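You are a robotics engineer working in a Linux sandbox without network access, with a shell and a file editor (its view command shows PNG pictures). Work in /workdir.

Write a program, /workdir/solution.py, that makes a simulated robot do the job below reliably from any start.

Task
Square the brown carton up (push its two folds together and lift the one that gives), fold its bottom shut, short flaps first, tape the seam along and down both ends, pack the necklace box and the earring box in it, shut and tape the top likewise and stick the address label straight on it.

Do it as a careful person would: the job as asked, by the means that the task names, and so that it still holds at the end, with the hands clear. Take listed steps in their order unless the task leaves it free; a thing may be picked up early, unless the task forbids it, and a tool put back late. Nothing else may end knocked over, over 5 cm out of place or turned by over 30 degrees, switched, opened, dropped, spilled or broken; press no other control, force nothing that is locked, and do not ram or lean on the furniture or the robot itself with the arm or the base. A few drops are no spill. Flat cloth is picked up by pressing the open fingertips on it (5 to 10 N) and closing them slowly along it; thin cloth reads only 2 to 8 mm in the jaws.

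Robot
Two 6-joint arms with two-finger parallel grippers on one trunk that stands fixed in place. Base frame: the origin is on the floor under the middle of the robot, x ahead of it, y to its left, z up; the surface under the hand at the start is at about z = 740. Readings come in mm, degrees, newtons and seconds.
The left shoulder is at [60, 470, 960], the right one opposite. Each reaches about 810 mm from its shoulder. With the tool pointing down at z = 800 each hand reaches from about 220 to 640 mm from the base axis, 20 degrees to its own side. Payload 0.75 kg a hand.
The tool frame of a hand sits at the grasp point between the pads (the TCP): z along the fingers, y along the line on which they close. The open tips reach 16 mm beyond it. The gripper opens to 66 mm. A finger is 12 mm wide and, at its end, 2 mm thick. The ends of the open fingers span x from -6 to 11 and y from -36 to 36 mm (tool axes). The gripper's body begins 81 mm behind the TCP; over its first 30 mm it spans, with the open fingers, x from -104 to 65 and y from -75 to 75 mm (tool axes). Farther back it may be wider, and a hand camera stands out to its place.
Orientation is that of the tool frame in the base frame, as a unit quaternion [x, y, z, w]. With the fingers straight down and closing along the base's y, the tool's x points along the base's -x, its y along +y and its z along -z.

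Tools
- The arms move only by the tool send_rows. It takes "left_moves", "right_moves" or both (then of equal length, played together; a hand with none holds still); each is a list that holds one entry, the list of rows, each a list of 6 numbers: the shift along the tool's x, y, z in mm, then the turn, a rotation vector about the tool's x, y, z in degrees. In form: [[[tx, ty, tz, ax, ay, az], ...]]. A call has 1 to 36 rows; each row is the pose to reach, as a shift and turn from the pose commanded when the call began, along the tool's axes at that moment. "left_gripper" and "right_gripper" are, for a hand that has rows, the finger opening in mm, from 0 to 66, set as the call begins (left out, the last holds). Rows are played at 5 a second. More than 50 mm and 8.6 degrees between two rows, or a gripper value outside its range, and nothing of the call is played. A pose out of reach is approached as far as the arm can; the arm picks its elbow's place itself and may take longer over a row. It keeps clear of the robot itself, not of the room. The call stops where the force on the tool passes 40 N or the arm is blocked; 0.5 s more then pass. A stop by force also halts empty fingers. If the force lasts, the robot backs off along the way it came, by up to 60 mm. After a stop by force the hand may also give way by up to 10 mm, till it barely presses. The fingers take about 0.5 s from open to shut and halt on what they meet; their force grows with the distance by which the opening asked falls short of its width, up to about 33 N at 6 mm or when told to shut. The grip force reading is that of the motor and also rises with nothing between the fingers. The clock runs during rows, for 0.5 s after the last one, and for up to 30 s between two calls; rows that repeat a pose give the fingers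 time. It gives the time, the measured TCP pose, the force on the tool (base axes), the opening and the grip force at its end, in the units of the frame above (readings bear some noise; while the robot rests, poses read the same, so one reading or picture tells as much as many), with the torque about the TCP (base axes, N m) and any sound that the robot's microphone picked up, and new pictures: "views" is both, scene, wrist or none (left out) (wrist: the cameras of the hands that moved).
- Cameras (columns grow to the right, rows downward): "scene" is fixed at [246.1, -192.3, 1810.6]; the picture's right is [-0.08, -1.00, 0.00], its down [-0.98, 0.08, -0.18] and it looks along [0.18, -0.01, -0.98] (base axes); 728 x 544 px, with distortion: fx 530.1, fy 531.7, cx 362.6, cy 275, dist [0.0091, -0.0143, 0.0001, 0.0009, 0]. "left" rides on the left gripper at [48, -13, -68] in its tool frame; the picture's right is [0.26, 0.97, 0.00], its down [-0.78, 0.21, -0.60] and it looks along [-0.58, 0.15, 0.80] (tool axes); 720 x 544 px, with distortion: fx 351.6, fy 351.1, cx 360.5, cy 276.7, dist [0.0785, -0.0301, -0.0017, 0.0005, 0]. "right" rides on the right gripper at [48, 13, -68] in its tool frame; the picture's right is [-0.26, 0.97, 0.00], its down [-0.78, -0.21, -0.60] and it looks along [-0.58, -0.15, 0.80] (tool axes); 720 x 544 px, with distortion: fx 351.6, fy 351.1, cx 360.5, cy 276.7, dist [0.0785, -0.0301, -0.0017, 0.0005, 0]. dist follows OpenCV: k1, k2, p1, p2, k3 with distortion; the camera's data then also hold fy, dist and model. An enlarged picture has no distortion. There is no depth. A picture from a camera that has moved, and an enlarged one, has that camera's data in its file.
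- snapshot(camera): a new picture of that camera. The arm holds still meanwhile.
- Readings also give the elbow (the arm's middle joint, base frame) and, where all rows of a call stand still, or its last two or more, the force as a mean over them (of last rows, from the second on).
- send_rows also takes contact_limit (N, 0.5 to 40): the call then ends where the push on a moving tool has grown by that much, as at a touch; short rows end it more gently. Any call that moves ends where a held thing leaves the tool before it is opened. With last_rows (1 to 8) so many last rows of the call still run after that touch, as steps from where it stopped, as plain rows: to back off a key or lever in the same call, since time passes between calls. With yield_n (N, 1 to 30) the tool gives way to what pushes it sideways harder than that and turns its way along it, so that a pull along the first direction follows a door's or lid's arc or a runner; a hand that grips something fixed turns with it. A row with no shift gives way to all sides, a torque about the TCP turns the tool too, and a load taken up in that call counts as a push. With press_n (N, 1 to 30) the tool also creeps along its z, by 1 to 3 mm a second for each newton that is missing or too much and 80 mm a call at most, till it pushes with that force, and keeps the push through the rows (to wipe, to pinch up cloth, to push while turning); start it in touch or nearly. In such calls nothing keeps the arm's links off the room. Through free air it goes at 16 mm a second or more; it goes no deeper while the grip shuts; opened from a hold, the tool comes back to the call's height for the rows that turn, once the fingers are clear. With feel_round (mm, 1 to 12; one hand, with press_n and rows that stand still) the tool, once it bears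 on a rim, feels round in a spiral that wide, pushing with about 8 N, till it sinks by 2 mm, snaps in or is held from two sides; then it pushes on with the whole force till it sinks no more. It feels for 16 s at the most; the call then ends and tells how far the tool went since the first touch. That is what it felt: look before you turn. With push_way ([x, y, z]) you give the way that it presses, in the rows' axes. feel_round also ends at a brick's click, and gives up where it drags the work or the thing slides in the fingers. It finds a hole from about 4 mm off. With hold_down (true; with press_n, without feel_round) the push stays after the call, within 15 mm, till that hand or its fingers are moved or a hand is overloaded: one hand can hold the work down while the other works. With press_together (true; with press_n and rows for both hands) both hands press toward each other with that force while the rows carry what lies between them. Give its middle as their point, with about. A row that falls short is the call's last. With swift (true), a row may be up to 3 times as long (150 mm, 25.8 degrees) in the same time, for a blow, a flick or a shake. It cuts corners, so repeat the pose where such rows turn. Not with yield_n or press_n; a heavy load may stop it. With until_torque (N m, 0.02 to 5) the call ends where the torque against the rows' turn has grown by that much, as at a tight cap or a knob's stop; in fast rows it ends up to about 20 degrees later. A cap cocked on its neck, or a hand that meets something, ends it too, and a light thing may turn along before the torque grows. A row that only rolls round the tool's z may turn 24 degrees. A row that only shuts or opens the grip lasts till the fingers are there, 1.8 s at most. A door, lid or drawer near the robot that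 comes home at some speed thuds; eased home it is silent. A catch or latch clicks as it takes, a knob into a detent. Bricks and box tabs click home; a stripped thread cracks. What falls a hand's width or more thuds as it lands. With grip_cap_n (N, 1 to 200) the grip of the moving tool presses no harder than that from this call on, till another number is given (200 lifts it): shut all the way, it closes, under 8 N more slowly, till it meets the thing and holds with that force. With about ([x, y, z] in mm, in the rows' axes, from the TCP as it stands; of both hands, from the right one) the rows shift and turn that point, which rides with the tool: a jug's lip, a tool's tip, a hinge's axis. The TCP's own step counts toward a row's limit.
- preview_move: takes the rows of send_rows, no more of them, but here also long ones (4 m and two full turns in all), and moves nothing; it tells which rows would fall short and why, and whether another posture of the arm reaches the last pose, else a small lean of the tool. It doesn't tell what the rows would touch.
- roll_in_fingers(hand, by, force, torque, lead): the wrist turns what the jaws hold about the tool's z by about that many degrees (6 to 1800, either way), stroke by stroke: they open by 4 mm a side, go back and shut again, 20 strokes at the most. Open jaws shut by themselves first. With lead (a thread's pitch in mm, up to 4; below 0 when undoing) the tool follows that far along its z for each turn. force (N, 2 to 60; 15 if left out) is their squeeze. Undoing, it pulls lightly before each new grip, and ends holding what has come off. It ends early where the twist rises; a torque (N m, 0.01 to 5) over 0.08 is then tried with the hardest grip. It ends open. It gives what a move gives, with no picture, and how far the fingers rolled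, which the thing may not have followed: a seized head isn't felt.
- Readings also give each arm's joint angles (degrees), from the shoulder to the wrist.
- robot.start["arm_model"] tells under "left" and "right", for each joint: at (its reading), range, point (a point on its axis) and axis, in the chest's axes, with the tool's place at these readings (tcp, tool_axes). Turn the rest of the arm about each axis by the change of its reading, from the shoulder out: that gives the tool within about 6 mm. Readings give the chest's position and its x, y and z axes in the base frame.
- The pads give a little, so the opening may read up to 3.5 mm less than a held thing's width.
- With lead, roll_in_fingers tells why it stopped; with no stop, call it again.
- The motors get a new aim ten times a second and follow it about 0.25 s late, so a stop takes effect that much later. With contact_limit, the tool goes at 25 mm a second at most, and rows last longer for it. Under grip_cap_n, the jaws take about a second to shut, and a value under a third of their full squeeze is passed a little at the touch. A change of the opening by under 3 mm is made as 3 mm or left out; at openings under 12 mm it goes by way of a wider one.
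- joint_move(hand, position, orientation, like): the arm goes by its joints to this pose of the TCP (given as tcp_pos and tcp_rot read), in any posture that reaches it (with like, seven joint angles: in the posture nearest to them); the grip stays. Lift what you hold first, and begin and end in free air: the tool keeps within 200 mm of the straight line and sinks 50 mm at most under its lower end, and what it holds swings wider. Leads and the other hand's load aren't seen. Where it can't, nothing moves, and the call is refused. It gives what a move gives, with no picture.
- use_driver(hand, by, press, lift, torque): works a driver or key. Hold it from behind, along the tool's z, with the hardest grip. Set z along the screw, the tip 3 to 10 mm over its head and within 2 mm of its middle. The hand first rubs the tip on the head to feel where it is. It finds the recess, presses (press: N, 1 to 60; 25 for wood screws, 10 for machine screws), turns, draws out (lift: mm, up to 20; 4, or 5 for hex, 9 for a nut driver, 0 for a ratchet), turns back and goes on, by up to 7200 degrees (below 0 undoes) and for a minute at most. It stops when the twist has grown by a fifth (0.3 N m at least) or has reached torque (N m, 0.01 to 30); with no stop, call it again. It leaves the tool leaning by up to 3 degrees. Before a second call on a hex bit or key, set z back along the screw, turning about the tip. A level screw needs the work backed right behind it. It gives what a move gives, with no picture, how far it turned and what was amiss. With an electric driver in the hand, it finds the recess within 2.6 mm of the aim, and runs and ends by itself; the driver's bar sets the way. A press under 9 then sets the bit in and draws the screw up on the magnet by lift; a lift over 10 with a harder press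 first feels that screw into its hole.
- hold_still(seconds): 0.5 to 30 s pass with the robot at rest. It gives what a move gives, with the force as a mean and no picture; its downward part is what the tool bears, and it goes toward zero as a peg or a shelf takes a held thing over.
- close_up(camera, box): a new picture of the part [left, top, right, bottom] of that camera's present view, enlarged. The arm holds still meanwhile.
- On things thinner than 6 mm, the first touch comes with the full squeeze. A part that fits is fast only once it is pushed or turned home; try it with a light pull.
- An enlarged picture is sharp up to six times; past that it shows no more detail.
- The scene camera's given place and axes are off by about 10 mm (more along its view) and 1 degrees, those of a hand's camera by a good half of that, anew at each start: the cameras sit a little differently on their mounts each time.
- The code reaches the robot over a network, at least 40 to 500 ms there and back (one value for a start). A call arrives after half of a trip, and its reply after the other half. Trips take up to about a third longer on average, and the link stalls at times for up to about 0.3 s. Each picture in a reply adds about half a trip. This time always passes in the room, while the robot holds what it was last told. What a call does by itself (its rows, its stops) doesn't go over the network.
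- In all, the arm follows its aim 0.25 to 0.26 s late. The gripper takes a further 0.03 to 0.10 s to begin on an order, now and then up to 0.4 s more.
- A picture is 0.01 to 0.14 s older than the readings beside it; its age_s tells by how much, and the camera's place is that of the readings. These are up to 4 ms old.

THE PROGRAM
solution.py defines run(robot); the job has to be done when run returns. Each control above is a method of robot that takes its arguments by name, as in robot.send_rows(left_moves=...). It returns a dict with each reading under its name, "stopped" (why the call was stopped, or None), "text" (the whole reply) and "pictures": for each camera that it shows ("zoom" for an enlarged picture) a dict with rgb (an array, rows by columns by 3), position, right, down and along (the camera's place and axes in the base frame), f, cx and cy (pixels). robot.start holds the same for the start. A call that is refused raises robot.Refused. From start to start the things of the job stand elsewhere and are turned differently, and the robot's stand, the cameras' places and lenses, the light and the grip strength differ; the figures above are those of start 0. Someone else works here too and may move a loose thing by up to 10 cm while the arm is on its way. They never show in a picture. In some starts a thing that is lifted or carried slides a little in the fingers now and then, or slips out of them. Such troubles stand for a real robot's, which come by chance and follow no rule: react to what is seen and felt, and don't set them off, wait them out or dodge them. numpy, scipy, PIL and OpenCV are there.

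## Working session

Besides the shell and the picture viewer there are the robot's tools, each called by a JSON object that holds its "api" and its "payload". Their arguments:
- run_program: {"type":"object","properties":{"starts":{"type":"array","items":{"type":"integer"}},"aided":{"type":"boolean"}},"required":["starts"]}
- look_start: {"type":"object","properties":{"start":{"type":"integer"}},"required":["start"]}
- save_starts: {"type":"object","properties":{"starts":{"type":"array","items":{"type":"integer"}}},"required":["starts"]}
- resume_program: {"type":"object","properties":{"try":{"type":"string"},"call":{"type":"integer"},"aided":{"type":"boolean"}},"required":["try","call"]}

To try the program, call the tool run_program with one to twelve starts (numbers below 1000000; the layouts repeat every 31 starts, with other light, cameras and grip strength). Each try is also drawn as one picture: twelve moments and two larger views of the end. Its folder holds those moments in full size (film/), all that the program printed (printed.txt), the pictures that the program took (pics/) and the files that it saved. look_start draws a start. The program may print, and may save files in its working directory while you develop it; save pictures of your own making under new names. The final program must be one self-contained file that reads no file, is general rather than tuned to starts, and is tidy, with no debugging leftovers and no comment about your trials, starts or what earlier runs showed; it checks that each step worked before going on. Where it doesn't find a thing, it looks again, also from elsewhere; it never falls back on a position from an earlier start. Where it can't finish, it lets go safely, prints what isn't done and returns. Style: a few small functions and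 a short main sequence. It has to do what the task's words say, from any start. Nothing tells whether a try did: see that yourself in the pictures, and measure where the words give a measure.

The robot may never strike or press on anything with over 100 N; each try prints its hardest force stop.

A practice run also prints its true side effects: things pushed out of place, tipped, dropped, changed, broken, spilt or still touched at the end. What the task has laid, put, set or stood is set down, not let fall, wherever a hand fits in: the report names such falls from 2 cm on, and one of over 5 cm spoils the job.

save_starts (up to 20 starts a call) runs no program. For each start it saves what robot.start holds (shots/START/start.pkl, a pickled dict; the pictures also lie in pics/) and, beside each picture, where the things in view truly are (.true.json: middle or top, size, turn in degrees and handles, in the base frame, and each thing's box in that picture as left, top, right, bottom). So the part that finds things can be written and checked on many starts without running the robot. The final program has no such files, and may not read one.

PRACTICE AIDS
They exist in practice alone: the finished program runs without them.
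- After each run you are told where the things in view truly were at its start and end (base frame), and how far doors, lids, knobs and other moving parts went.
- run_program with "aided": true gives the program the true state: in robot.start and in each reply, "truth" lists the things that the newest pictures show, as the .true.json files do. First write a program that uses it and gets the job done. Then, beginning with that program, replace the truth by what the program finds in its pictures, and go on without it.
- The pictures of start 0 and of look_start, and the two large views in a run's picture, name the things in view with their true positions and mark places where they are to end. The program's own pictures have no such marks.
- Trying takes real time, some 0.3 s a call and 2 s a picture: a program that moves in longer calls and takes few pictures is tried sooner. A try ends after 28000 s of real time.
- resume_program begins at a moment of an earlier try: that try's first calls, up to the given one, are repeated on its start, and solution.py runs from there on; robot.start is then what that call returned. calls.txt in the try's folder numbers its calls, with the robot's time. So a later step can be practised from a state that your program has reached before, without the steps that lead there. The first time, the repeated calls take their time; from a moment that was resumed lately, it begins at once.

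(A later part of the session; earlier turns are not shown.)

```bash
cd /workdir && cat src/s2_robot.py src/s3_room.py
```

```text
# ---------------------------------------------------------------- moving and looking

class Arm:
    """An arm in true poses: its readings and commands are corrected for joint offsets, sag and friction."""

    def __init__(self, hand):
        self.hand, self.command = hand, None
        self.offsets, self.mount, self.bias, self.way, self.load = np.zeros((5, 6))
        self.held, self.busy = None, False

    def read(self, reply):
        hand = self.hand
        self.told = np.array(reply[hand + '_tcp_pos']), Rotation.from_quat(reply[hand + '_tcp_rot']).as_matrix()
        coarse = np.delete(np.array(reply[hand + '_joint angles'], float), 2)
        fine = inverse(hand, self.told, coarse)
        self.q = (fine if fine is not None and np.abs(fine - coarse).max() < 1 else coarse) + self.offsets
        self.opening = reply[hand + '_opening']

    @property
    def pose(self):
        return forward(self.hand, self.q)

    @property
    def aim(self):
        return forward(self.hand, self.goal)

    def cargo(self):
        """What it holds, as boxes in the tool's frame."""
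        return self.held.boxes() if self.held else []

    def order(self, q, load=np.zeros(6)):
        """Make q the goal and give the pose to command for it."""
        self.way = np.clip(self.way + (q - self.goal) / .15, -1, 1)
        self.goal, self.load = q, load
        if self.held:
            load = load + wrench(-Z * self.held.weight, self.aim[1] @ self.held.at(*self.held.middle))
        return forward(self.hand, q - self.offsets + joint_lag(self.hand, q, self.way, load) + self.bias)


class Bot:
    """Both arms, the cameras and the microphone."""

    def __init__(self, robot):
        self.robot, self.sounds, self.scene_error, self.whole_views = robot, [], np.zeros(6), {}
        self.arms = {hand: Arm(hand) for hand in SIDE}
        self.left, self.right = self.arms.values()
        for arm in self.arms.values():
            arm.read(robot.start)

    def call(self, control, **arguments):
        try:
            reply = getattr(self.robot, control)(**arguments)
        except self.robot.Refused as refusal:
            raise NoWay(f'{control} was refused: {refusal}') from None
        if 'left_tcp_pos' in reply:
            for arm in self.arms.values():
                arm.read(reply)
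        self.sounds += (reply.get('heard') or '').replace(',', ' ').split()
        return reply

    def jump(self, hand, q=None):
        """Go to q by the joints, or stay. Afterwards the commanded pose is known."""
        arm = self.arms[hand]
        arm.goal, arm.bias = arm.q, np.zeros(6)
        q = arm.q if q is None else q
        p, R = arm.command = arm.order(q)
        try:
            self.call('joint_move', hand=hand, position=p.tolist(), like=np.insert(q - arm.offsets, 2, 0).tolist(),
                      orientation=Rotation.from_matrix(R).as_quat().tolist())
        except NoWay:
            arm.goal, arm.command = arm.q, arm.told

    def play(self, commands, grips=None, **options):
        """Send commanded poses, a list for each hand that moves, in rows that the robot accepts."""
        rows = {hand: [self.arms[hand].command] for hand in commands}
        for step in zip(*commands.values()):
            pairs = [(row[-1], pose) for row, pose in zip(rows.values(), step)]
            parts = 1 + int(max(max(norm(a[0] - b[0]) / 48, angle_between(a[1], b[1]) / 8.2) for a, b in pairs))
            for row, (a, b) in zip(rows.values(), pairs):
                row += [between(a, b, (k + 1) / parts) for k in range(parts)]
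        for first in range(1, max(map(len, rows.values()), default=0), 36):
            arguments = {hand + '_gripper': opening for hand, opening in (grips or {}).items()}
            for hand, row in rows.items():
                (p0, R0), poses = self.arms[hand].command, row[first:first + 36]
                arguments[hand + '_moves'] = [[[*R0.T @ (p - p0), *np.degrees(turn_between(R0, R))] for p, R in poses]]
            try:
                stop = self.call('send_rows', **arguments, **options)['stopped']
            except NoWay as refusal:
                stop = str(refusal)
            if stop:
                for hand in SIDE:
                    self.jump(hand)
                raise (Dropped if 'left the tool' in stop else Trouble)(stop.split(';')[0])
            for hand, row in rows.items():
                self.arms[hand].command = row[first:first + 36][-1]

    def follow(self, paths, speed=20, turn=5):
        """Move straight through poses, at so many mm and degrees a row. A pose's third part is its expected load."""
        last = {hand: (*self.arms[hand].aim, self.arms[hand].load, self.arms[hand].goal) for hand in paths}
        steps = {hand: [] for hand in paths}
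        for stage in zip(*paths.values()):
            pairs = [(last[hand], (*pose, np.zeros(6))[:3]) for hand, pose in zip(paths, stage)]
            parts = max(max(norm(a[0] - b[0]) / speed, angle_between(a[1], b[1]) / turn, norm(a[2] - b[2]) / 2)
                        for a, b in pairs)
            for hand, (a, b) in zip(paths, pairs):
                q = a[3]
                for t in np.linspace(0, 1, int(parts) + 2)[1:]:
                    q = inverse(hand, between(a, b, t), q)
                    if q is None or (q < LOWEST).any() or (q > HIGHEST).any():
                        raise NoWay(f'the {hand} hand does not reach {b[0].round()}')
                    steps[hand].append((q, a[2] + (b[2] - a[2]) * t))
                last[hand] = (*b, q)
        self.play({hand: [self.arms[hand].order(*step) for step in way] for hand, way in steps.items()})

    def go(self, hand, *poses, **pace):
        self.follow({hand: poses}, **pace)

    def swing(self, goals, grips=None):
        """Move each hand's joints evenly to its goal."""
        rows = 1
        for hand, q in goals.items():
            poses = [forward(hand, step) for step in np.linspace(self.arms[hand].goal, q, 13)]
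            rows = max(rows, *(12 * max(norm(a[0] - b[0]) / 34, angle_between(a[1], b[1]) / 6.5)
                               for a, b in zip(poses, poses[1:])))
        ways = {hand: [*np.linspace(self.arms[hand].goal, q, int(rows) + 2)[1:], q] for hand, q in goals.items()}
        self.play({hand: [self.arms[hand].order(q) for q in way] for hand, way in ways.items()}, grips)

    def grip(self, hand, opening, force=200):
        arm = self.arms[hand]
        self.play({hand: [arm.command] * 2}, {hand: opening}, **({'grip_cap_n': force} if opening < arm.opening else {}))

    def wait(self, seconds):
        self.call('hold_still', seconds=seconds)

    def settle(self, hand, within=1.2):
        """In free air, take out what the joints still lack of their goal."""
        arm = self.arms[hand]
        for _ in range(3):
            miss = arm.goal - arm.q
            if norm(arm.aim[0] - arm.pose[0]) < within and np.abs(miss).max() < .6:
                return
            large = np.abs(miss) > .06
            arm.bias = arm.bias + np.where(large & (miss * arm.way > 0), miss * .9, 0)
            arm.way = np.where(large, np.sign(miss), arm.way)
            self.play({hand: [arm.order(arm.goal, arm.load)] * 2})

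    def view(self, camera='scene', box=None):
        if box is None:
            picture = self.call('snapshot', camera=camera)['pictures'][camera]
        else:
            picture = self.call('close_up', camera=camera, box=[int(v) for v in box])['pictures']['zoom']
        arm = self.arms.get(camera)
        view = View(picture, camera, arm and arm.q - arm.offsets)
        view.eye = view.corrected(*((arm.offsets, arm.mount) if arm else (None, self.scene_error)))
        view.arms = {hand: (arm.q, arm.opening) for hand, arm in self.arms.items()}
        if box is None:
            self.whole_views[camera] = view
        return view


class View:
    """A picture, freed of distortion, and its camera. The eye is the camera's true place and axes."""

    def __init__(self, picture, camera, q):
        self.camera, self.q = camera, q
        self.K = np.array([[picture['f'], 0, picture['cx']], [0, picture.get('fy', picture['f']), picture['cy']], Z])
        self.rgb = cv2.undistort(picture['rgb'], self.K, np.array(picture.get('dist', np.zeros(5)), float))
        self.size = np.array(self.rgb.shape[1::-1])
        axes = Rotation.from_matrix(np.column_stack([picture[k] for k in ('right', 'down', 'along')])).as_matrix()
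        self.eye = self.told = np.array(picture['position'], float), axes

    def corrected(self, offsets, mount):
        place, axes = self.told
        if self.q is None:
            return place + mount[:3], Rotation.from_rotvec(np.radians(mount[3:])).as_matrix() @ axes
        (p0, R0), (p1, R1) = forward(self.camera, self.q), forward(self.camera, self.q + offsets)
        return p1 + R1 @ (R0.T @ (place - p0) + mount[:3]), R1 @ rx(mount[3]) @ ry(mount[4]) @ R0.T @ axes

    def pixels(self, points, eye=None):
        place, axes = eye or self.eye
        seen = (np.asarray(points, float) - place) @ axes @ self.K.T
        return np.clip(seen[..., :2] / np.maximum(seen[..., 2:], 1e-3), -1e4, 1e4)

    def rays(self, pixels, eye=None):
        return np.column_stack([pixels, np.ones(len(pixels))]) @ np.linalg.inv(self.K).T @ (eye or self.eye)[1].T

    def on_plane(self, pixels, point, normal=Z, eye=None):
        place, rays = (eye or self.eye)[0], self.rays(pixels, eye)
        return place + rays * ((point - place) @ normal / (rays @ normal))[:, None]

    def sample(self, points, image=None):
        """The picture, or a map of its size, at a grid of points in the room."""
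        return cv2.remap(self.rgb if image is None else image, self.pixels(points).astype(np.float32), None, cv2.INTER_LINEAR)

    def box_round(self, points):
        uv = self.pixels(points)
        return np.r_[np.clip(uv.min(0), 0, self.size - 40), np.clip(uv.max(0), 40, self.size)]


# ---------------------------------------------------------------- keeping clear of things

class Box:
    def __init__(self, centre, R, size):
        self.centre, self.R, self.half = np.asarray(centre, float), R, np.asarray(size, float) / 2

    @property
    def yaw(self):
        return heading(self.R[:, 0])

    def at(self, x, y, z):
        return self.centre + self.R @ [x, y, z]

    def but(self, **changes):
        new = copy.copy(self)
        vars(new).update(changes)
        return new

    def moved(self, p, R):
        return self.but(centre=p + R @ self.centre, R=R @ self.R)

    def seen_from(self, p, R):
        return self.moved(-R.T @ p, R.T)

    def grown(self, by):
        return self.but(half=self.half + by)

    def spots(self, shares):
        return self.centre + (shares * self.half) @ self.R.T

    def skin(self, step=1e3):
        """Points on its surface; without a step, its corners."""
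        grid = np.stack(np.meshgrid(*[np.linspace(-1, 1, int(2 * h / step) + 2) for h in self.half]), -1).reshape(-1, 3)
        return self.spots(grid[np.abs(grid).max(1) > .999])


def span(low, high):
    return Box(np.add(low, high) / 2, np.eye(3), np.abs(np.subtract(high, low)))


def rod(a, b, width):
    return Box((a + b) / 2, frame(b - a, np.array([.1, .2, 1])), (width, width, norm(b - a)))


def gaps(points, boxes, radii=0):
    """How far balls round the points keep from each box."""
    local = points @ np.hstack([box.R for box in boxes]) - np.concatenate([box.centre @ box.R for box in boxes])
    beyond = (np.abs(local) - np.concatenate([box.half for box in boxes])).reshape(len(points), -1, 3)
    outside = np.maximum(beyond, 0)
    depth = np.minimum(np.maximum(np.maximum(beyond[..., 0], beyond[..., 1]), beyond[..., 2]), 0)
    return (np.sqrt(np.einsum('ijk,ijk->ij', outside, outside)) + depth - np.reshape(radii, (-1, 1))).min(0)


PLATFORM = span((-400, -650, 633), (175, 650, 835))
GRIPPER = [span((-22, -75, -103), (22, 75, -81)), span((-104, -22, -111), (-22, 22, -96)),
           span((-125, -22, -145), (-22, 22, -111)), span((22, -24, -92), (65, 24, -66)),
           span((-32, -32, -200), (32, 32, -103))]
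GRIPPER_SKIN = np.vstack([box.skin(14) for box in GRIPPER])
FINGER = np.linspace(np.linspace([(-1, 0, 16), (-1, 2, 16)], [(9, 0, 16), (9, 2, 16)], 3),
                     np.linspace([(-34, 4, -62), (-34, 33, -62)], [(31, 4, -62), (31, 33, -62)], 3), 8).reshape(-1, 3)
SWEEP = np.array([10, 9, 7, 3.5, 3.5, 2.5])


def arm_boxes(hand, q, opening):
    p, R, _, points = chain(hand, q)
    w = opening / 2
    fingers = [span((-34, -w - 33, -81), (31, w + 33, -25)), span((-17, -w - 17, -25), (20, w + 17, 16))]
    return [box.moved(p, R) for box in GRIPPER + fingers] + [rod(*points[2:4], 76), rod(*points[1:3], 80)]


def clearances(hand, q, opening, room, load=None, touching=False):
    """How far the arm and its load keep from each box. Touching, the fingertips may go somewhat into them."""
    p, R, _, points = chain(hand, q)
    finger = FINGER + Y * opening / 2
    slack = -18 * np.clip((finger[:, 2] + 50) / 66, 0, 1) * touching
    hard = GRIPPER_SKIN if load is None else np.vstack([GRIPPER_SKIN, load])
    links = np.vstack([np.linspace(points[3], points[2], 9), np.linspace(points[2], points[1], 7)[1:5]])
    balls = np.vstack([p + np.vstack([finger, finger * [1, -1, 1], hard]) @ R.T, links])
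    return gaps(balls, room, np.r_[slack, slack, np.zeros(len(hard)), np.full(len(links), 42)])


def trace(hand, poses, q):
    """Joint angles through the poses, from q on, or None where the arm can't follow smoothly."""
    way = []
    for last, pose in zip(poses[:1] + poses, poses):
        parts = 1 + int(angle_between(last[1], pose[1]) / 15)
        for k in range(1, parts + 1):
            new = inverse(hand, pose if k == parts else between(last, pose, k / parts), q)
            if joint_margin(new) < 2 or new[4] * np.sign(q[4]) < 12 or np.abs(new - q).max() > 60:
                return None
            q = new
        way.append(q)
    return way


class Plan:
    """Of the options (key: poses) for a hand, the one that leaves most room. Rooms: one for all poses, or one each."""

    def __init__(self, hand, options, opening, rooms, load=None, bar=-25, cost=lambda *key: 0):
        self.hand, self.opening, self.score, self.joints = hand, opening, bar, None
        for key, poses in options.items():
            for first in postures(hand, *poses[0][:2]):
                way = trace(hand, poses, first)
                score = self.rate(way, rooms if isinstance(rooms[0], list) else [rooms] * len(poses), load, cost(*key))
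                if score > self.score:
                    self.score, self.key, self.poses, self.joints = score, key, poses, way
        if self.joints is None:
            raise NoWay(f'the {hand} hand has no room to work')

    def rate(self, way, rooms, load, cost):
        if way is None:
            return -np.inf
        cost += max(max(0, 20 - joint_margin(q)) * .6 + max(0, 25 - abs(q[4])) * .5 for q in way)
        cost += .03 * np.abs(np.diff(way, axis=0)).sum() + .02 * abs(way[0][3])
        score = 30 - cost
        for q, room in list(zip(way, rooms))[::-1]:
            if score > self.score:
                score = min(score, clearances(self.hand, q, self.opening, room, load, True).min() - cost)
        return score

    def boxes(self):
        return [box for q in self.joints for box in arm_boxes(self.hand, q, self.opening)]


def route(hand, a, b, opening, room, load=None):
    """Joint angles to pass on a free way from a to b."""
    ends = [(q, clearances(hand, q, opening, room, load) - 3) for q in (a, b)]

    def free(u, v):
        for t in sorted(np.linspace(0, 1, int(np.abs(v - u) @ SWEEP / 30) + 2)[1:], key=lambda t: abs(t - .6)):
            q = u + (v - u) * t
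            need = np.minimum(25, np.minimum(*(gap + np.abs(q - end) @ SWEEP * .04 for end, gap in ends)))
            if (clearances(hand, q, opening, room, load) < need).any():
                return False
        return True

    def raised(q, by):
        up = inverse(hand, shifted(forward(hand, q), by * Z), q)
        if joint_margin(up) > 2 and np.abs(up - q).max() < 60:
            return up
        return np.clip(q - [0, by / 8, 0, 0, 0, 0], LOWEST + 2, HIGHEST - 2)

    for via in [[]] + [[raised(q, by) for q in qs] for by in (60, 130, 220) for qs in ((a,), (b,), (a, b))]:
        if all(free(u, v) for u, v in zip([a] + via, via + [b])):
            return via + [b]
    way = random_route(a, b, free)
    if way is None:
        raise NoWay(f'the {hand} arm has no free way')
    short = []
    while len(way) > 1:
        way = way[next(i for i in range(len(way) - 1, 0, -1) if i == 1 or free(way[0], way[i])):]
        short.append(way[0])
    return short


def random_route(a, b, free):
    """Grow trees of free steps from both ends till they meet."""
    rng, trees = np.random.default_rng(0), ([[a]], [[b]])

    def nearest(tree, q):
        return min(tree, key=lambda way: np.abs(way[-1] - q) @ SWEEP)

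    for k in range(1500):
        aim = a + (b - a) * rng.random() + rng.normal([0, -15, 0, 0, 0, 0], [25, 25, 25, 40, 35, 40])
        aim = np.clip(aim, LOWEST + 3, HIGHEST - 3)
        way = nearest(trees[k % 2], aim)
        step = aim - way[-1]
        q = way[-1] + step * min(1, rng.choice([60, 200, 500]) / (np.abs(step) @ SWEEP))
        if free(way[-1], q):
            trees[k % 2].append(way + [q])
            rest = nearest(trees[1 - k % 2], q)
            if free(q, rest[-1]):
                return (way + [q] + rest[::-1])[::1 - 2 * (k % 2)]
    return None


def bulk(arm):
    """An arm and what it holds, as boxes in the room."""
    return arm_boxes(arm.hand, arm.goal, arm.opening) + [box.moved(*arm.aim) for box in arm.cargo()]


def skin(boxes, step=20):
    return np.vstack([box.skin(step) for box in boxes])


def travel(bot, hand, q, room, opening=None):
    """Take an arm to q, clear of the room and of the other arm."""
    arm, room = bot.arms[hand], room + bulk(bot.arms[other(hand)])
    load, opening = (skin(arm.cargo()), None) if arm.held else (None, opening)
    for via in route(hand, arm.goal, q, arm.opening if opening is None else opening, room, load):
        bot.swing({hand: via}, None if opening is None else {hand: opening})
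    if np.abs(arm.q - q).max() > 12:
        bot.jump(hand, q)


def rise(bot, hands, height):
    """Lift hands straight up, or also toward their shoulders as far as their reach asks."""
    def above(arm):
        home = unit((shoulder(arm.hand) - arm.aim[0]) * [1, 1, 0])
        poses = [shifted(arm.aim, Z * height + home * back) for back in range(0, 96, 12)]
        return next((pose for pose in poses if joint_margin(inverse(arm.hand, pose, arm.goal)) > 4), arm.aim)

    bot.follow({hand: [above(bot.arms[hand])] for hand in hands}, speed=12)
```

```bash
cd /workdir && cat src/s7_senses.py src/s6_things.py
```

```text
# ---------------------------------------------------------------- knowing where things are

WATCH = {hand: postures(hand, *eye_pose(hand, np.array([215, 410 * s - 25, 1240]), (430, -70, 860), 0, 21))[0]
         for hand, s in SIDE.items()}
ITEMS = [Item('necklace box', (120, 50, 30), 'teal'), Item('earring box', (70, 50, 34), 'pink')]
SURROUNDINGS = [PLATFORM, span((175, -900, 640), (1100, 1100, TABLE)), span((745, -900, TABLE), (1100, 1100, 860))]


def table_edges(views):
    """x of the wooden table's front edge and y of its left edge: the last lines along which it gets much brighter."""
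    def step(ahead, along, point):
        grid = np.array([[point(a, b) for b in along] for a in ahead], float)
        changes = []
        for view in views:
            colour = np.log(view.sample(grid) + 15.)
            colour[view.sample(grid, (~covered(view)).astype(np.uint8)) == 0] = np.nan
            changes.append(colour[4:] - colour[:-4])
        changes = np.ma.masked_invalid(np.concatenate(changes, 1))
        change = np.ma.median(changes, 1).filled(0) @ [2, 0, -1] * ramp(changes.count(1).min(1), 0, 25)
        return ahead[np.flatnonzero(change >= max(.15, change.max() * .45)).max(initial=0)]

    front = step(range(172, 380, 3), range(-450, 150, 8), lambda x, y: (x, y, TABLE))
    return front, step(range(460, 150, -3), range(front + 20, 800, 6), lambda y, x: (x, y, TABLE))


class Job:
    """The robot and what it knows of the things round it."""

    def __init__(self, robot):
        self.bot, self.things, self.fixed, self.packed, self.retries = Bot(robot), {}, list(SURROUNDINGS), set(), 0
        self.gun_home = self.label = None

    @property
    def carton(self):
        return self.things['carton']

    def room(self, *without):
        return self.fixed + [box for name, thing in self.things.items() if name not in without for box in thing.boxes()]

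    def withdraw(self, hands=SIDE):
        """Take those of the hands that are free to where they watch the work."""
        for arm in map(self.bot.arms.get, hands):
            if not arm.busy and not arm.held and np.abs(arm.goal - WATCH[arm.hand]).max() > 2:
                travel(self.bot, arm.hand, WATCH[arm.hand], self.room())

    def evidence(self, views, thing):
        top = skin(thing.boxes(), 1e3)[:, 2].max()
        hiding = [box for name, near in self.things.items() for box in near.boxes()
                  if name != thing.name and box.centre[2] > top]
        hiding += [box.moved(*arm.pose) for arm in self.bot.arms.values() for box in arm.cargo() if arm.held.name != thing.name]
        return [Evidence(view, hiding) for view in views]

    def look_at(self, thing):
        """Evidence from enlarged pictures of all cameras that have the thing in view."""
        corners, views = skin(thing.boxes(), 1e3), []
        margin = max(30, 125 - thing.half[0])
        region = np.vstack([corners + [x, y, 0] for x in (-margin, margin) for y in (-margin, margin)])
        for camera, view in self.bot.whole_views.items():
            if camera in SIDE:
                if isinstance(self.bot.arms[camera].held, Gun) and not isinstance(thing, Gun):
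                    continue
                (p, R), (offset, mount), view = self.bot.arms[camera].pose, camera_mount(camera), copy.copy(view)
                view.eye = p + R @ offset, R @ mount
            pixels = view.pixels(skin(thing.boxes(), 30))
            if ((pixels > 0) & (pixels < view.size)).all(1).mean() > .2:
                views.append(self.bot.view(camera, view.box_round(region)))
        return self.evidence(views, thing)

    def measure(self, *guesses):
        """Look for a thing round its guessed places and shapes, and keep the one that fits best."""
        for _ in range(3):
            evidences = self.look_at(guesses[0])
            thing = best_fit(evidences, guesses, 110, 35)
            if norm(thing.place[:2] - guesses[0].place[:2]) < 30:
                break
            guesses = [thing]
        quality, seen = judge(evidences, thing.sketch(), thing.place)
        if quality < .33 or seen < .4:
            raise Lost(f'the {thing.name} is not seen')
        self.things[thing.name] = thing
        return thing

    def peer(self, hand, target, places):
        """Turn a hand's camera on the target from the first of the places that it reaches well."""
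        options = {(rank, roll): [eye_pose(hand, place, target, roll)] for rank, place in enumerate(places) for roll in range(-150, 181, 30)}
        travel(self.bot, hand, Plan(hand, options, 66, self.room(), cost=lambda rank, _: rank * 5).joints[0], self.room(), 66)

    def search(self, *guesses, reach=200, turn=180):
        """Look for a thing all over the table; failing that, with each free hand from nearer by."""
        self.withdraw()
        views, target = [self.bot.view(camera) for camera in ('scene', *SIDE)], guesses[0].centre
        free = [hand for hand, arm in self.bot.arms.items() if not arm.busy and not arm.held]
        for hand in [None] + sorted(free, key=lambda hand: norm(shoulder(hand) - target)):
            with suppress(Lost, NoWay):
                if hand:
                    self.withdraw()
                    home = unit((shoulder(hand) - target) * [1, 1, 0])
                    self.peer(hand, target, [np.r_[(target + home * back)[:2], 1150] for back in range(60, 400, 60)])
                    views += [self.bot.view(hand), self.bot.view()]
                return self.measure(best_fit(self.evidence(views, guesses[0]), guesses, reach, turn))
        raise Lost(f'the {guesses[0].name} was not found')

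    def find(self, thing):
        """Look for a thing that may have moved or fallen."""
        try:
            return self.measure(*thing.variants())
        except Lost:
            return self.search(*thing.variants(), reach=300)

    def survey(self):
        self.withdraw()
        self.front, self.left_edge = table_edges([self.bot.view(camera) for camera in ('scene', *SIDE)])
        self.fixed.append(span((175, self.left_edge + 50, TABLE), (1100, 1100, 830)))
        self.search(Feeder().placed((570, self.left_edge - 170, 0)), turn=75)
        self.search(Gun().placed((490, -480, 0)), turn=60)
        for item in ITEMS:
            self.search(item.placed((self.front + 160, self.left_edge - 170, 0)), turn=90)
        self.search(Carton().resting().placed((470, -200, -90)))


def best_fit(evidences, guesses, reach, turn):
    return max((fit(evidences, guess, reach, turn) for guess in guesses), key=lambda thing: score(evidences, thing))


def engage(job, name, planner):
    """Take hands to the starts of their plans for a thing and look again. Gives the thing and the plans, fitted to it."""
    for _ in range(3):
        before = job.things[name]
        plans = planner(before)
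        job.withdraw([hand for hand in SIDE if all(plan.hand != hand for plan in plans)])
        for plan in plans:
            travel(job.bot, plan.hand, plan.joints[0], job.room(), plan.opening)
        now = job.measure(before)
        if norm(now.place[:2] - before.place[:2]) < 12 and abs(wrap(now.yaw - before.yaw)) < 4:
            turn = rz(now.yaw - before.yaw)
            for plan in plans:
                plan.poses = [(now.centre + turn @ (p - before.centre), turn @ R, *load) for p, R, *load in plan.poses]
            return now, *plans
    raise Trouble(f'the {name} does not keep still')


def push_flaps(job, plans):
    job.bot.follow({plan.hand: plan.poses[1:] for plan in plans}, speed=8)
    if any(norm(arm.aim[0] - arm.pose[0]) > 20 for arm in job.bot.arms.values()):
        raise Trouble('a flap does not give way')


def leave(job, hands, *expected, height=70):
    """Take the hands away and see what has become of the thing."""
    rise(job.bot, hands, height)
    job.things[expected[0].name] = expected[0]
    job.withdraw()
    return job.measure(*expected)


# ---------------------------------------------------------------- the things of the job

LONG, WIDE, TALL, FLAP, CARD = 210, 150, 101, 75, 3.5
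TOP, END = (TALL + CARD) / 2, LONG / 2 + CARD
SHORT_FLAPS, LONG_FLAPS = (0, 2), (1, 3)
ROLLER = np.array([141.5, -48.5, 0])


class Thing(Box):
    """Something with a level x axis. Its parts, as boxes, and its look are given in its own frame."""
    weight, middle = 0, (0, 0, 0)

    @property
    def place(self):
        return np.r_[self.centre[:2], self.yaw]

    def placed(self, place, lift=0):
        return self.but(centre=np.r_[place[:2], self.centre[2] + lift], R=rz(place[2] - self.yaw) @ self.R)

    def boxes(self):
        return [part.moved(self.centre, self.R) for part in self.parts()]

    def sketch(self, *focus):
        home = self.placed((0, 0, 0))
        return self.look(*focus).moved(home.centre, home.R)

    def shaped(self, evidences):
        """The same, in the shape that fits the views best."""
        return self

    def variants(self):
        """The ways that it may lie after a mishap."""
        return [self]


class Item(Thing):
    """A small box to be packed, with its x along its length."""

    def __init__(self, name, size, colour):
        super().__init__((0, 0, TABLE + size[2] / 2), np.eye(3), size)
        self.name, self.colour = name, colour

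    def parts(self):
        return [span(-self.half, self.half)]

    def look(self):
        a, b, c = self.half - [5, 5, 0]
        lines = box_lines(self.parts()[0]) + rectangle(-a, a, -b, b, c)
        sides = span(-self.half * [1, 1, .5], self.half * [1, 1, .5]).skin(14)
        sides = sides[(np.abs(sides) > self.half - .1).sum(1) == 1]
        return Sketch(self.parts(), lines, [(area(-a, a, -b, b, c), self.colour, .6), (sides, self.colour, .4)], 4)

    def variants(self):
        a, b, c = sorted(2 * self.half, reverse=True)
        return [Item(self.name, size, self.colour).placed(self.place) for size in ((a, b, c), (a, c, b))]


class Label(Thing):
    name = 'label'

    def __init__(self, centre, R):
        super().__init__(centre, R, (90, 60, 0))

    def parts(self):
        return [span(-self.half, self.half)]

    def look(self):
        return Sketch([], rectangle(-45, 45, -30, 30, 0), [(area(-42, 42, -27, 27, 0), 'white', .5)], 4)


class Feeder(Thing):
    """The label feeder, with its origin in the middle of the label and its x from the label's free end inward."""
    name = 'label feeder'

    def __init__(self):
        super().__init__((0, 0, TABLE + 75), np.eye(3), (190, 120, 0))

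    def parts(self):
        return [span((-21, -60, -75), (97, 60, 0)), span((-45, -30, -4), (-21, 30, 0))]

    def look(self):
        body = span((-12, -60, -75), (97, 60, -1))
        rim = np.vstack([area(0, 90, y, y + 16, 0) for y in (-54, 38)] + [area(54, 90, -30, 30, 0)])
        return Sketch([body], box_lines(body) + rectangle(-45, 45, -30, 30, 0) * 2,
                      [(area(-10, 40, -25, 25, 0), 'white', .2), (rim, 'white', -.2)], 4)


class Gun(Thing):
    """The tape gun on its side, with its x from the handle to the roller."""
    name, weight, middle = 'tape gun', 4.5, (10, 0, 0)

    def __init__(self):
        super().__init__((0, 0, TABLE + 29), np.eye(3), (307, 125, 58))

    @property
    def upside_down(self):
        return self.R[2, 2] < -.9

    def parts(self):
        return [span((-153, -30, -17), (-27, -6, 17)), span((-14, -44, -29), (92, 61, 29)), span((90, -60, -29), (153, -20, 29))]

    def look(self):
        handle = span((-153, -30, -15), (-27, -6, 15))
        roll = [Box((39, 8.8, 1), rz(turn), (90, 52, 48)) for turn in (0, 60, 120)]
        rims = [(39, 8.8, 25, 52.5), (39, 8.8, -23, 52.5), (39, 8.8, 25, 36), (*ROLLER[:2], 25, 12, 12), (*ROLLER[:2], -25, 12, 12)]
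        faces = [(-90 + x, -18 + 12 * cos(a), 15 * sin(a)) for x in range(-55, 56, 10) for a in (0, 90, 180, 270)]
        plate = [(x, y, -28) for x, y in ((-36, -32), (98, -43), (141, -53), (147, -43), (70, 26), (-36, 22))]
        sketch = Sketch([handle, span((-36, -36, -28), (76, 22, -26))] + roll,
                        box_lines(handle) + ring(plate) + [line for rim in rims for line in ring(circle(*rim))],
                        [(np.array(faces), 'red', .3), (np.vstack([circle(39, 8.8, z, 26) for z in (25, -23)]), 'red', .3)], 4)
        return sketch.moved(Z * 2, ry(4)) if self.upside_down else sketch

    def variants(self):
        return [Gun().but(R=rx(roll)).placed(self.place) for roll in (0, 180)]


class Carton(Thing):
    """x runs along the seam and z out of the end that is in work. Sides 0 and 2 are the short walls, at +x and -x.

    shear is the angle between the walls; upper and lower are the flaps' angles at +z and -z, 0 when open, 90 when shut.
    """
    name = 'carton'

    def __init__(self):
        super().__init__((0, 0, 0), rx(90), (LONG, WIDE, TALL + 2 * FLAP))
        self.upper, self.lower, self.shear = (0, 0, 0, 0), (0, 0, 0, 0), 2

    @property
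    def lying(self):
        return abs(self.R[2, 1]) > .7

    @property
    def shut(self):
        return min(self.upper[1::2]) > 75

    def folded(self, sides, angle):
        return self.but(upper=tuple(angle if side in sides else old for side, old in enumerate(self.upper)))

    def turned_over(self):
        return self.but(R=rz(self.yaw), upper=(0,) * 4, lower=(90,) * 4).resting()

    def variants(self):
        if self.lower[0]:
            return [self, self.but(upper=(50,) * 4)]
        lying, standing = (self.but(R=rz(self.yaw) @ rx(roll)).resting() for roll in (90, 0))
        if min(self.upper) > 70:
            return [standing, self.but(R=rz(self.yaw) @ rx(-90)).resting(), self.turned_over(), standing.folded(LONG_FLAPS, 30)]
        if self.lying:
            return [lying.but(shear=shear).resting() for shear in (2, 25, 50, 75, 95)] + [standing.but(shear=90)]
        return [standing, standing.but(upper=(50,) * 4), lying]

    def resting(self):
        """The same, on the table."""
        lowest = min(box.centre[2] - np.abs(box.R[2]) @ box.half for box in self.boxes())
        return self.placed(self.place, TABLE - lowest)

    def wall(self, side):
        """A wall's middle, its axes with x outward, and its width, in the carton's frame."""
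        short, lean = side in SHORT_FLAPS, self.shear - 90
        axes = rz(90 * side + lean * short)
        inner = rz(90 * side) @ X * LONG / 2 if short else rz(90 * side + lean) @ X * WIDE / 2
        return inner + axes[:, 0] * CARD / 2, axes, WIDE if short else LONG

    def flap(self, side, angle, end=1):
        """A flap's hinge and its axes, x outward and z toward its free edge, in the carton's frame."""
        middle, axes, _ = self.wall(side)
        return middle + Z * end * (TALL / 2 - CARD * (side in SHORT_FLAPS)), axes @ rx(90 - 90 * end) @ ry(-angle)

    def on_flap(self, side, angle, out, along, up):
        hinge, axes = self.flap(side, angle)
        return self.at(*hinge + axes @ [out, along, up])

    def plate(self, side, angle, end=1):
        hinge, axes = self.flap(side, angle, end)
        return Box(hinge + axes[:, 2] * FLAP / 2, axes, (CARD, self.wall(side)[2] - 6, FLAP))

    def parts(self):
        walls = [Box(*self.wall(side)[:2], (CARD, self.wall(side)[2], TALL - 2 * CARD * (side in SHORT_FLAPS))) for side in range(4)]
        return walls + [self.plate(side, angle, end) for end, angles in ((1, self.upper), (-1, self.lower))
                        for side, angle in enumerate(angles) if angle is not None]

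    def look(self, side=None):
        """The whole carton, or one of its upper flaps."""
        parts = self.parts()
        shown = parts if side is None else [self.plate(side, self.upper[side])]
        spots, rim = np.array(list(itertools.product((-1, 1), (-.6, .6), (-.5, .5)))), np.linspace((0, -1, 1), (0, 1, 1), 20)
        return Sketch(parts, [line for box in shown for line in box_lines(box)],
                      [(np.vstack([box.spots(spots) for box in shown]), 'brown', .25),
                       (np.vstack([box.spots(rim) for box in shown[-8:]]), 'ribbed', .25 if side is None else .6)], 7)

    def racked(self, shear):
        """The same at another shear. Lying, its highest wall stays over where it was."""
        shift = self.R[:, 0] * WIDE / 2 * (cos(self.shear) - cos(shear)) * self.lying
        return self.moved(shift, np.eye(3)).but(shear=shear).resting()

    def shaped(self, evidences):
        shears = np.minimum(self.shear + np.arange(-12, 13, 2), 135) if self.lying else np.arange(81, 99, 1.5)
        cartons = [self.racked(shear) for shear in np.unique(np.where(shears < 12, 2, shears))]
        rows = [scan(evidences, each.sketch(), each.place, (6, 6), 0, 1.5, 1)[0] for each in cartons]
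        carton, row = max(zip(cartons, rows), key=lambda pair: pair[1][3])
        carton = carton.placed(row[:3])
        for side in () if self.lying else LONG_FLAPS if self.shut else range(4):
            def worth(angle):
                sketch = carton.folded([side], angle).sketch(side)
                said = sum(agreement(evidence, sketch, carton.place)[0][0] for evidence in evidences)
                return said / sketch.weights.sum() - .14 * ramp(abs(angle - self.upper[side]), 3, 14)

            angles = np.clip(self.upper[side] + np.arange(-48, 49, 3), -45, 130 if side in SHORT_FLAPS else 92)
            carton = carton.folded([side], max(set(angles), key=worth))
        return carton


def score(evidences, thing):
    sketch = thing.sketch()
    sums = [agreement(evidence, sketch, thing.place) for evidence in evidences]
    return sum(total[0] for total, _ in sums) / sum(weight for _, weight in sums)


def fit(evidences, guess, reach, turn):
    """The thing near the guess, in place and shape, that fits the views best."""
    rough = guess.placed(locate(evidences, guess.sketch(), guess.place, reach, turn))
    thing = rough.shaped(evidences)
    if thing is rough:
        return thing
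    again = thing.placed(locate(evidences, thing.sketch(), thing.place, 25, 4))
    if norm(again.place[:2] - thing.place[:2]) > 3:
        again = again.but(upper=guess.upper).shaped(evidences)
        again = again.placed(locate(evidences, again.sketch(), again.place, 5, 3))
    return again
```

```bash
cd /workdir && cat src/s1_geometry.py && cat src/dv_b1.py src/dv_hooks.py && cat dev/dry.py
```

```text
"""Square a flat carton, tape its bottom, pack two boxes, tape its top and label it.

Lengths are in mm, angles in degrees, forces in newtons. A pose is (position, rotation matrix) in the base frame.
"""
import copy
import itertools
from contextlib import suppress
from functools import partial, reduce

import cv2
import numpy as np
from scipy.optimize import least_squares
from scipy.spatial.transform import Rotation

X, Y, Z = np.eye(3)
TABLE = 740


class Trouble(Exception):
    """A step can't go on as planned."""


class NoWay(Trouble):
    """An arm can't reach a pose, or not without touching something."""


class Dropped(Trouble):
    """What a hand held has left its fingers."""


class Lost(Trouble):
    """A thing isn't where or how it was expected."""


# ---------------------------------------------------------------- geometry

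def sin(deg):
    return np.sin(np.radians(deg))


def cos(deg):
    return np.cos(np.radians(deg))


def wrap(deg, period=360):
    return (deg + period / 2) % period - period / 2


def norm(v):
    return np.linalg.norm(v)


def unit(v):
    return np.asarray(v, float) / norm(v)


def heading(v):
    return np.degrees(np.arctan2(v[1], v[0]))


def cross(a, b):
    return np.array([a[1] * b[2] - a[2] * b[1], a[2] * b[0] - a[0] * b[2], a[0] * b[1] - a[1] * b[0]])


def rx(deg):
    c, s = cos(deg), sin(deg)
    return np.array([[1, 0, 0], [0, c, -s], [0, s, c]])


def ry(deg):
    c, s = cos(deg), sin(deg)
    return np.array([[c, 0, s], [0, 1, 0], [-s, 0, c]])


def rz(deg):
    c, s = cos(deg), sin(deg)
    return np.array([[c, -s, 0], [s, c, 0], [0, 0, 1]])


def frame(z, y):
    """Axes with this z, and a y as near to the given one as can be."""
    z = unit(z)
    y = unit(y - z * np.dot(y, z))
    return np.column_stack([cross(y, z), y, z])


def angle_between(A, B):
    return np.degrees(np.arccos(np.clip((np.sum(A * B) - 1) / 2, -1, 1)))


def turn_between(A, B):
    return Rotation.from_matrix(A.T @ B).as_rotvec()


def between(a, b, t):
    return a[0] + (b[0] - a[0]) * t, a[1] @ Rotation.from_rotvec(turn_between(a[1], b[1]) * t).as_matrix()


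def shifted(pose, by):
    return pose[0] + by, pose[1]


def wrench(force, lever):
    return np.r_[force, cross(lever, force) / 1000]


DOWN = frame(-Z, Y)


def aimed(bearing, dip, roll=0):
    """A tool that points along the bearing and dips. Without roll it closes level and its motor is on top."""
    return rz(bearing) @ ry(dip - 90) @ DOWN @ rz(roll)


def tip_at(point, R, force=np.zeros(3), side=0):
    """Pose that puts the fingertips' end at the point, with the load of a force that acts on them there."""
    lever = R @ [4, side, 16]
    return point - lever, R, wrench(force, lever)


# ---------------------------------------------------------------- the arms' kinematics

SIDE = {'left': 1, 'right': -1}
UPPER_ARM, FOREARM, HAND = 305.9, 300.0, 199.8
LOWEST, HIGHEST = np.array([[-175., -104, 2, -175, -105, -175], [175, 70, 178, 175, 126, 175]])
FLANGE = ry(90)


def other(hand):
    return 'left' if hand == 'right' else 'right'


def shoulder(hand):
    return np.array([60., 470 * SIDE[hand], 960])


def chain(hand, q):
    """The tool's pose, the joints' axes and a point on each."""
    s, base = SIDE[hand], shoulder(hand)
    turret = rz(-s * q[0])
    elbow = base + turret @ ry(q[1] - 78.75)[:, 0] * UPPER_ARM
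    fore = turret @ ry(q[1] + q[2] - 90)
    wrist = elbow + fore[:, 0] * FOREARM
    fork = fore @ rx(-s * q[3])
    R = fork @ ry(q[4]) @ rx(-s * q[5]) @ FLANGE
    axes = np.array([-s * Z, turret[:, 1], turret[:, 1], -s * fore[:, 0], fork[:, 1], -s * R[:, 2]])
    return wrist + R[:, 2] * HAND, R, axes, np.array([base, base, elbow, wrist, wrist, wrist])


def forward(hand, q):
    return chain(hand, q)[:2]


def postures(hand, p, R):
    """The joint angles that reach a pose, with the wrist bent either way."""
    s = SIDE[hand]
    w = p - R[:, 2] * HAND - shoulder(hand)
    d = norm(w)
    if not 20 < d < UPPER_ARM + FOREARM - .5:
        return []
    bearing, rise = heading(w), np.degrees(np.arcsin(w[2] / d))
    upper = rise + np.degrees(np.arccos((UPPER_ARM ** 2 + d * d - FOREARM ** 2) / (2 * UPPER_ARM * d)))
    fore = rise - np.degrees(np.arccos((FOREARM ** 2 + d * d - UPPER_ARM ** 2) / (2 * FOREARM * d)))
    M = (rz(bearing) @ ry(-fore)).T @ R @ FLANGE.T
    a, b, c = heading([-M[2, 0], M[1, 0]]), np.degrees(np.arccos(np.clip(M[0, 0], -1, 1))), heading([M[0, 2], M[0, 1]])
    arm = [-s * bearing, 78.75 - upper, 11.25 + upper - fore]
    return [np.array(arm + [wrap(-s * (a + k)), sign * b, wrap(-s * (c + k))]) for k, sign in ((0, 1), (180, -1))]


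def inverse(hand, pose, near):
    return min(postures(hand, *pose[:2]), key=lambda q: np.abs(q - near).sum(), default=None)


def joint_margin(q):
    return -99 if q is None else min((q - LOWEST).min(), (HIGHEST - q).min(), q[2] - 12)


SAG = np.array([0, -.22, -.11, -.67, -.66, 0])
GIVE = np.array([.18, .18, .2, .75, .75, 2.3])
FRICTION, LOAD_FRICTION = np.array([[.17, .49, .12, .14, .17, .15], [0, .09, .09, 0, 0, 0]])


def joint_lag(hand, q, way, load):
    """How far the soft joints must be told beyond q, given the way they last moved and the load on the tool."""
    p, R, axes, points = chain(hand, q)
    _, _, elbow, wrist = points[:4]
    masses = ((.8, (points[0] + elbow) / 2, 2), (.3, elbow * .7 + wrist * .3, 3), (.4, elbow * .2 + wrist * .8, 4),
              (.15, wrist + R[:, 2] * 50, 5), (.55, p - R @ [10, 0, 105], 6))
    own = np.zeros(6)
    for mass, place, count in masses:
        own[:count] += mass * .00981 * (np.cross(place - points, -Z) * axes).sum(1)[:count]
    extra = np.cross(axes, p - points) @ load[:3] / 1000 + axes @ load[3:]
    return SAG * own - GIVE * extra + way * (FRICTION + LOAD_FRICTION * np.abs(own + extra))


_follow = Bot.follow
def follow(self, paths, **k):
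    _follow(self, paths, **k)
    if 'square_up' in callers()[:2] and 'rise' not in callers()[:2] and any(len(p[-1]) > 2 and norm(p[-1][2]) > 2 for p in paths.values()):
        self.view(); T = self.robot.last; w = T.get('left wall') or T.get('right wall') or {}
        note(self.robot, '    sq', w.get('now'), T.get('brown carton', {}).get('centre'), *(f'{h[0]}e{a.pose[0]-a.aim[0]}' for h, a in self.arms.items()))
Bot.follow = follow
_room = STEPS[1][1]
def room_and_flip(job):
    _room(job)
    if abs(job.bot.robot.start['left_tcp_pos'][0]-FLIP_AT) < .3 and not job.retries:
        flip_gun(job); note(job.bot.robot, 'FLIPPED', job.things['tape gun'].R[2, 2]); put_gun_back(job)
STEPS[1] = (STEPS[1][0], room_and_flip)
FLIP_AT = 379.3
# ---- DEV HOOKS
import pickle, time, copy, traceback, os
np.set_printoptions(precision=1, suppress=True, linewidth=200)
class Log:
    def __init__(self, robot):
        self.robot = robot; self.start = robot.start; self.Refused = robot.Refused; self.n = 0; self.truth = {}; self.t = robot.start.get('t', 0); self.views = []
        self.took(robot.start)
    def took(self, r):
        if 'truth' in r: self.last = {t['name'].replace('brown carton ', ''): t for t in r['truth']}; self.truth.update(self.last)
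        if r.get('t'): self.t = r['t']
    def __getattr__(self, name):
        def f(**kw):
            try: r = getattr(self.robot, name)(**kw)
            finally: self.n += 1
            self.took(r); self.reply = r
            if r.get('stopped'): print(f'  STOP {self.t:.0f}s call {self.n}', str(r['stopped'])[:90])
            if 'short' in r['text']: print(f'  SHORT {self.t:.0f}s call {self.n}', [l[:150] for l in r['text'].split('\n') if 'short' in l])
            return r
        return f
_view = Bot.view
def _logged_view(self, camera='scene', box=None):
    v = _view(self, camera, box); log = self.robot
    if isinstance(log, Log):
        d = dict(vars(v)); d['rgb'] = None; d.update(truth=copy.deepcopy(getattr(log, 'last', {})), zoom=box is not None, call=log.n, tag=getattr(log, 'tag', ''), t=log.t)
        log.views.append(d); v.index = len(log.views)-1
    return v
Bot.view = _logged_view
def dump_views(log): pickle.dump(log.views, open('views.pkl', 'wb'))
import os,sys,glob,pickle,time,traceback
for f in sorted(glob.glob('/workdir/src/s[0-9]_*.py')): exec(compile(open(f).read(),f,'exec'))
np.set_printoptions(precision=0, suppress=True, linewidth=200)
L=pickle.load(open('/workdir/dev/layouts.pkl','rb'))
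EDGE={0:(250,250),1:(250,300),2:(250,300),3:(250,250),4:(250,300),5:(250,300),6:(250,300),7:(200,350),8:(250,300),9:(300,250),10:(300,350),11:(350,350),12:(300,300),13:(300,250),14:(250,300),15:(200,350),16:(300,350),17:(250,300),18:(250,300),19:(300,300),20:(300,250),21:(300,200),22:(250,400),23:(300,250),24:(250,350),25:(250,350),26:(300,250),27:(250,400),28:(250,300),29:(300,400),30:(250,300)}
GUNS={1:(435,-432,17),8:(486,-464,2),23:(569,-560,5),7:(424,-465,16),28:(457,-449,7),17:(483,-457,9),2:(480,-460,5),4:(480,-460,5),5:(470,-460,5),9:(530,-520,5),30:(480,-460,5),15:(440,-450,10),3:(470,-500,10)}
class Fake:
    Refused=OSError
    def __init__(s,n): s.start=pickle.load(open(f'/workdir/shots/{n}/start.pkl','rb'))
def play(self,commands,grips=None,**o):
    for h,c in commands.items(): a=self.arms[h]; a.q=a.goal; a.command=c[-1]; J.rows+=len(c)/len(commands)
    for h,o in (grips or {}).items():
        fn=sys._getframe(2).f_code.co_name; self.arms[h].opening=o if o else {'pick_item':48,'drag_gun':22,'move_by_flap':3}.get(fn,0)
    J.calls+=1
    if 'roll' in (sys._getframe(3).f_code.co_name,): self.sounds+=['rip']*3
Bot.play=play
def jump(self,hand,q=None): a=self.arms[hand]; a.goal=a.q=a.q if q is None else q; a.command=a.aim
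Bot.jump=jump; Bot.wait=lambda s,t:None
_order=Arm.order
def order(self,q,load=np.zeros(6)):
    r=_order(self,q,load); J.k+=1
    if J.k%2==0 and J.things:
        fs=[]; f=sys._getframe(1)
        while f: fs.append(f.f_code.co_name); f=f.f_back
        fn=next((n for n in fs if n not in ('order','follow','go','<dictcomp>','<listcomp>','together','roll','dab','swing','settle')),'?')
        if fn!='travel':
            ld=skin(self.cargo()) if self.held else None
            groups={n:t.boxes() for n,t in J.things.items()}; groups['fixed']=J.fixed; groups['mate']=bulk(J.bot.arms[other(self.hand)])
            for n,b in groups.items():
                if n=='carton' and (fn not in ('tape_far_half','tape_near_half','roll_on_wall','roll_on_top','take_gun','put_gun_down','drag_gun','flip_gun','peel_label','lay_label','press_label','rise','pick_item','set_item_down')): continue
                if n=='mate' and len(sys._getframe(1).f_locals.get('steps') or sys._getframe(2).f_locals.get('steps') or [])>1: continue
                if n in ('necklace box','earring box') and fn=='pick_item' or n=='tape gun' and fn in ('take_gun','put_gun_down','drag_gun','flip_gun','rise'): continue
                c=clearances(self.hand,q,self.opening,b,None if n=='carton' and 'roll' in fs or n=='fixed' and fn in('put_gun_down','take_gun','set_item_down','pick_item') else ld,True).min()
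                k=(fn,self.hand[0],n[:6]); J.hits[k]=min(J.hits.get(k,99),c+(5 if fn=='rise' else 0))
    return r
Arm.order=order
def measure(self,*g): self.things[g[0].name]=g[0]; self.looks+=1; return g[0]
_drag=drag_flat
def drag_flat(job,*a):
    job.hits['sweep',]=clearance(blend(job.carton,job.squaring_place,np.linspace(.1,1,10)),job.room('carton')[len(SURROUNDINGS):]); _drag(job,*a)
_slide=drag_gun
def drag_gun(job,place,*a):
    job.hits['gunsweep',]=min(job.hits.get(('gunsweep',),99),clearance(blend(job.things['tape gun'],place,np.linspace(.1,1,10)),job.room('tape gun')[len(SURROUNDINGS):])); return _slide(job,place,*a)
def fallen(job):
    for pl in ((450,-330,170),(520,-420,-80),(400,-560,100)):
        job.things['tape gun']=Gun().but(R=rx(180)).placed(pl); put_gun_back(job)
if os.environ.get('FLIP'): STEPS[2:]=[('flip',fallen)]
Job.measure=measure
def see_gun_seat(job): pass
def get_ready(job):
    l=L[job.n]
    for h in SIDE: job.bot.jump(h,WATCH[h])
    job.front,job.left_edge=EDGE[job.n][0]-5,EDGE[job.n][1]
    lf=l['leaflet']; job.leaflet=Box((lf[0]+20,lf[1],873),leaflet_axes(lf[2]),(500,305,10)); job.fixed+=[job.leaflet,span((175,job.left_edge+50,TABLE),(1100,1100,830))]
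    gun=job.gun0=Gun().placed(GUNS.get(job.n,l['gun']))
    for t in (Feeder().placed(l['feeder']),gun,ITEMS[0].placed(l['necklace']),ITEMS[1].placed(l['earring']),Carton().resting().placed(l['carton'])): job.things[t.name]=t
STEPS[0]=('look',get_ready)
def find_item(job,item): job.packed.add(item.name)
def is_taped(*a): return True
Bot.view=lambda *a: None
def see_gun_seat(job):
    arm=job.bot.right; arm.held=GUN_HELD
    if os.environ.get('NOD') and sys._getframe(1).f_locals.get('friction',0)<30: arm.held=Gun().but(centre=PADS + ry(-42) @ [85, 18, 0], R=ry(-42))
_init=Plan.__init__
def init(self,*a,**k):
    _init(self,*a,**k); f=sys._getframe(1)
    while f.f_code.co_name in ('planner','<lambda>','engage','push_plan','fold_plan','<listcomp>'): f=f.f_back
    J.plans.append((f.f_code.co_name,self.hand[0],round(self.score),tuple(x for x in self.key if not isinstance(x,Box))))
Plan.__init__=init
def dry(n,verbose=False):
    global J
    J=Job(Fake(n)); J.n=n; J.k=J.rows=J.calls=J.looks=0; J.hits={}; J.plans=[]; t0=time.time(); out=''
    for what,step in STEPS[:int(os.environ.get('LAST',99))]:
        try: step(J)
        except Trouble as e:
            tb=[f.name for f in traceback.extract_tb(e.__traceback__)][1:]; out=f'FAIL {what}: {e} {tb[-5:]}'; break
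    print(n,'sq',J.squaring_place,'b',J.bottom_place,'top',J.top_place,'t',J.turning_place,'park'*int(J.gun_rest.place[1]!=J.gun0.place[1]),'staged',sum(p[0]=='set_item_down' for p in J.plans),f'{time.time()-t0:.0f}s',out)
    low={}
    for p in J.plans:
        if p[2]<-4: low[p[:2]]=min(low.get(p[:2],0),p[2])
    print('     low',{f'{k[0]}.{k[1]}':v for k,v in low.items()},'hits',{'.'.join(k):round(v) for k,v in J.hits.items() if v<3})
    if verbose:
        print('calls',J.calls,'rows',J.rows,'looks',J.looks)
        for p in J.plans: print('   ',p)
    sys.stdout.flush()
if __name__=='__main__':
    a=sys.argv[1:]; v='-v' in a; ns=[int(x) for x in a if x!='-v'] or range(31)
    if len(ns)>2:
        import multiprocessing as mp
        with mp.Pool(2) as p: p.map(dry,ns,1)
    else:
        for n in ns: dry(n,v)
```

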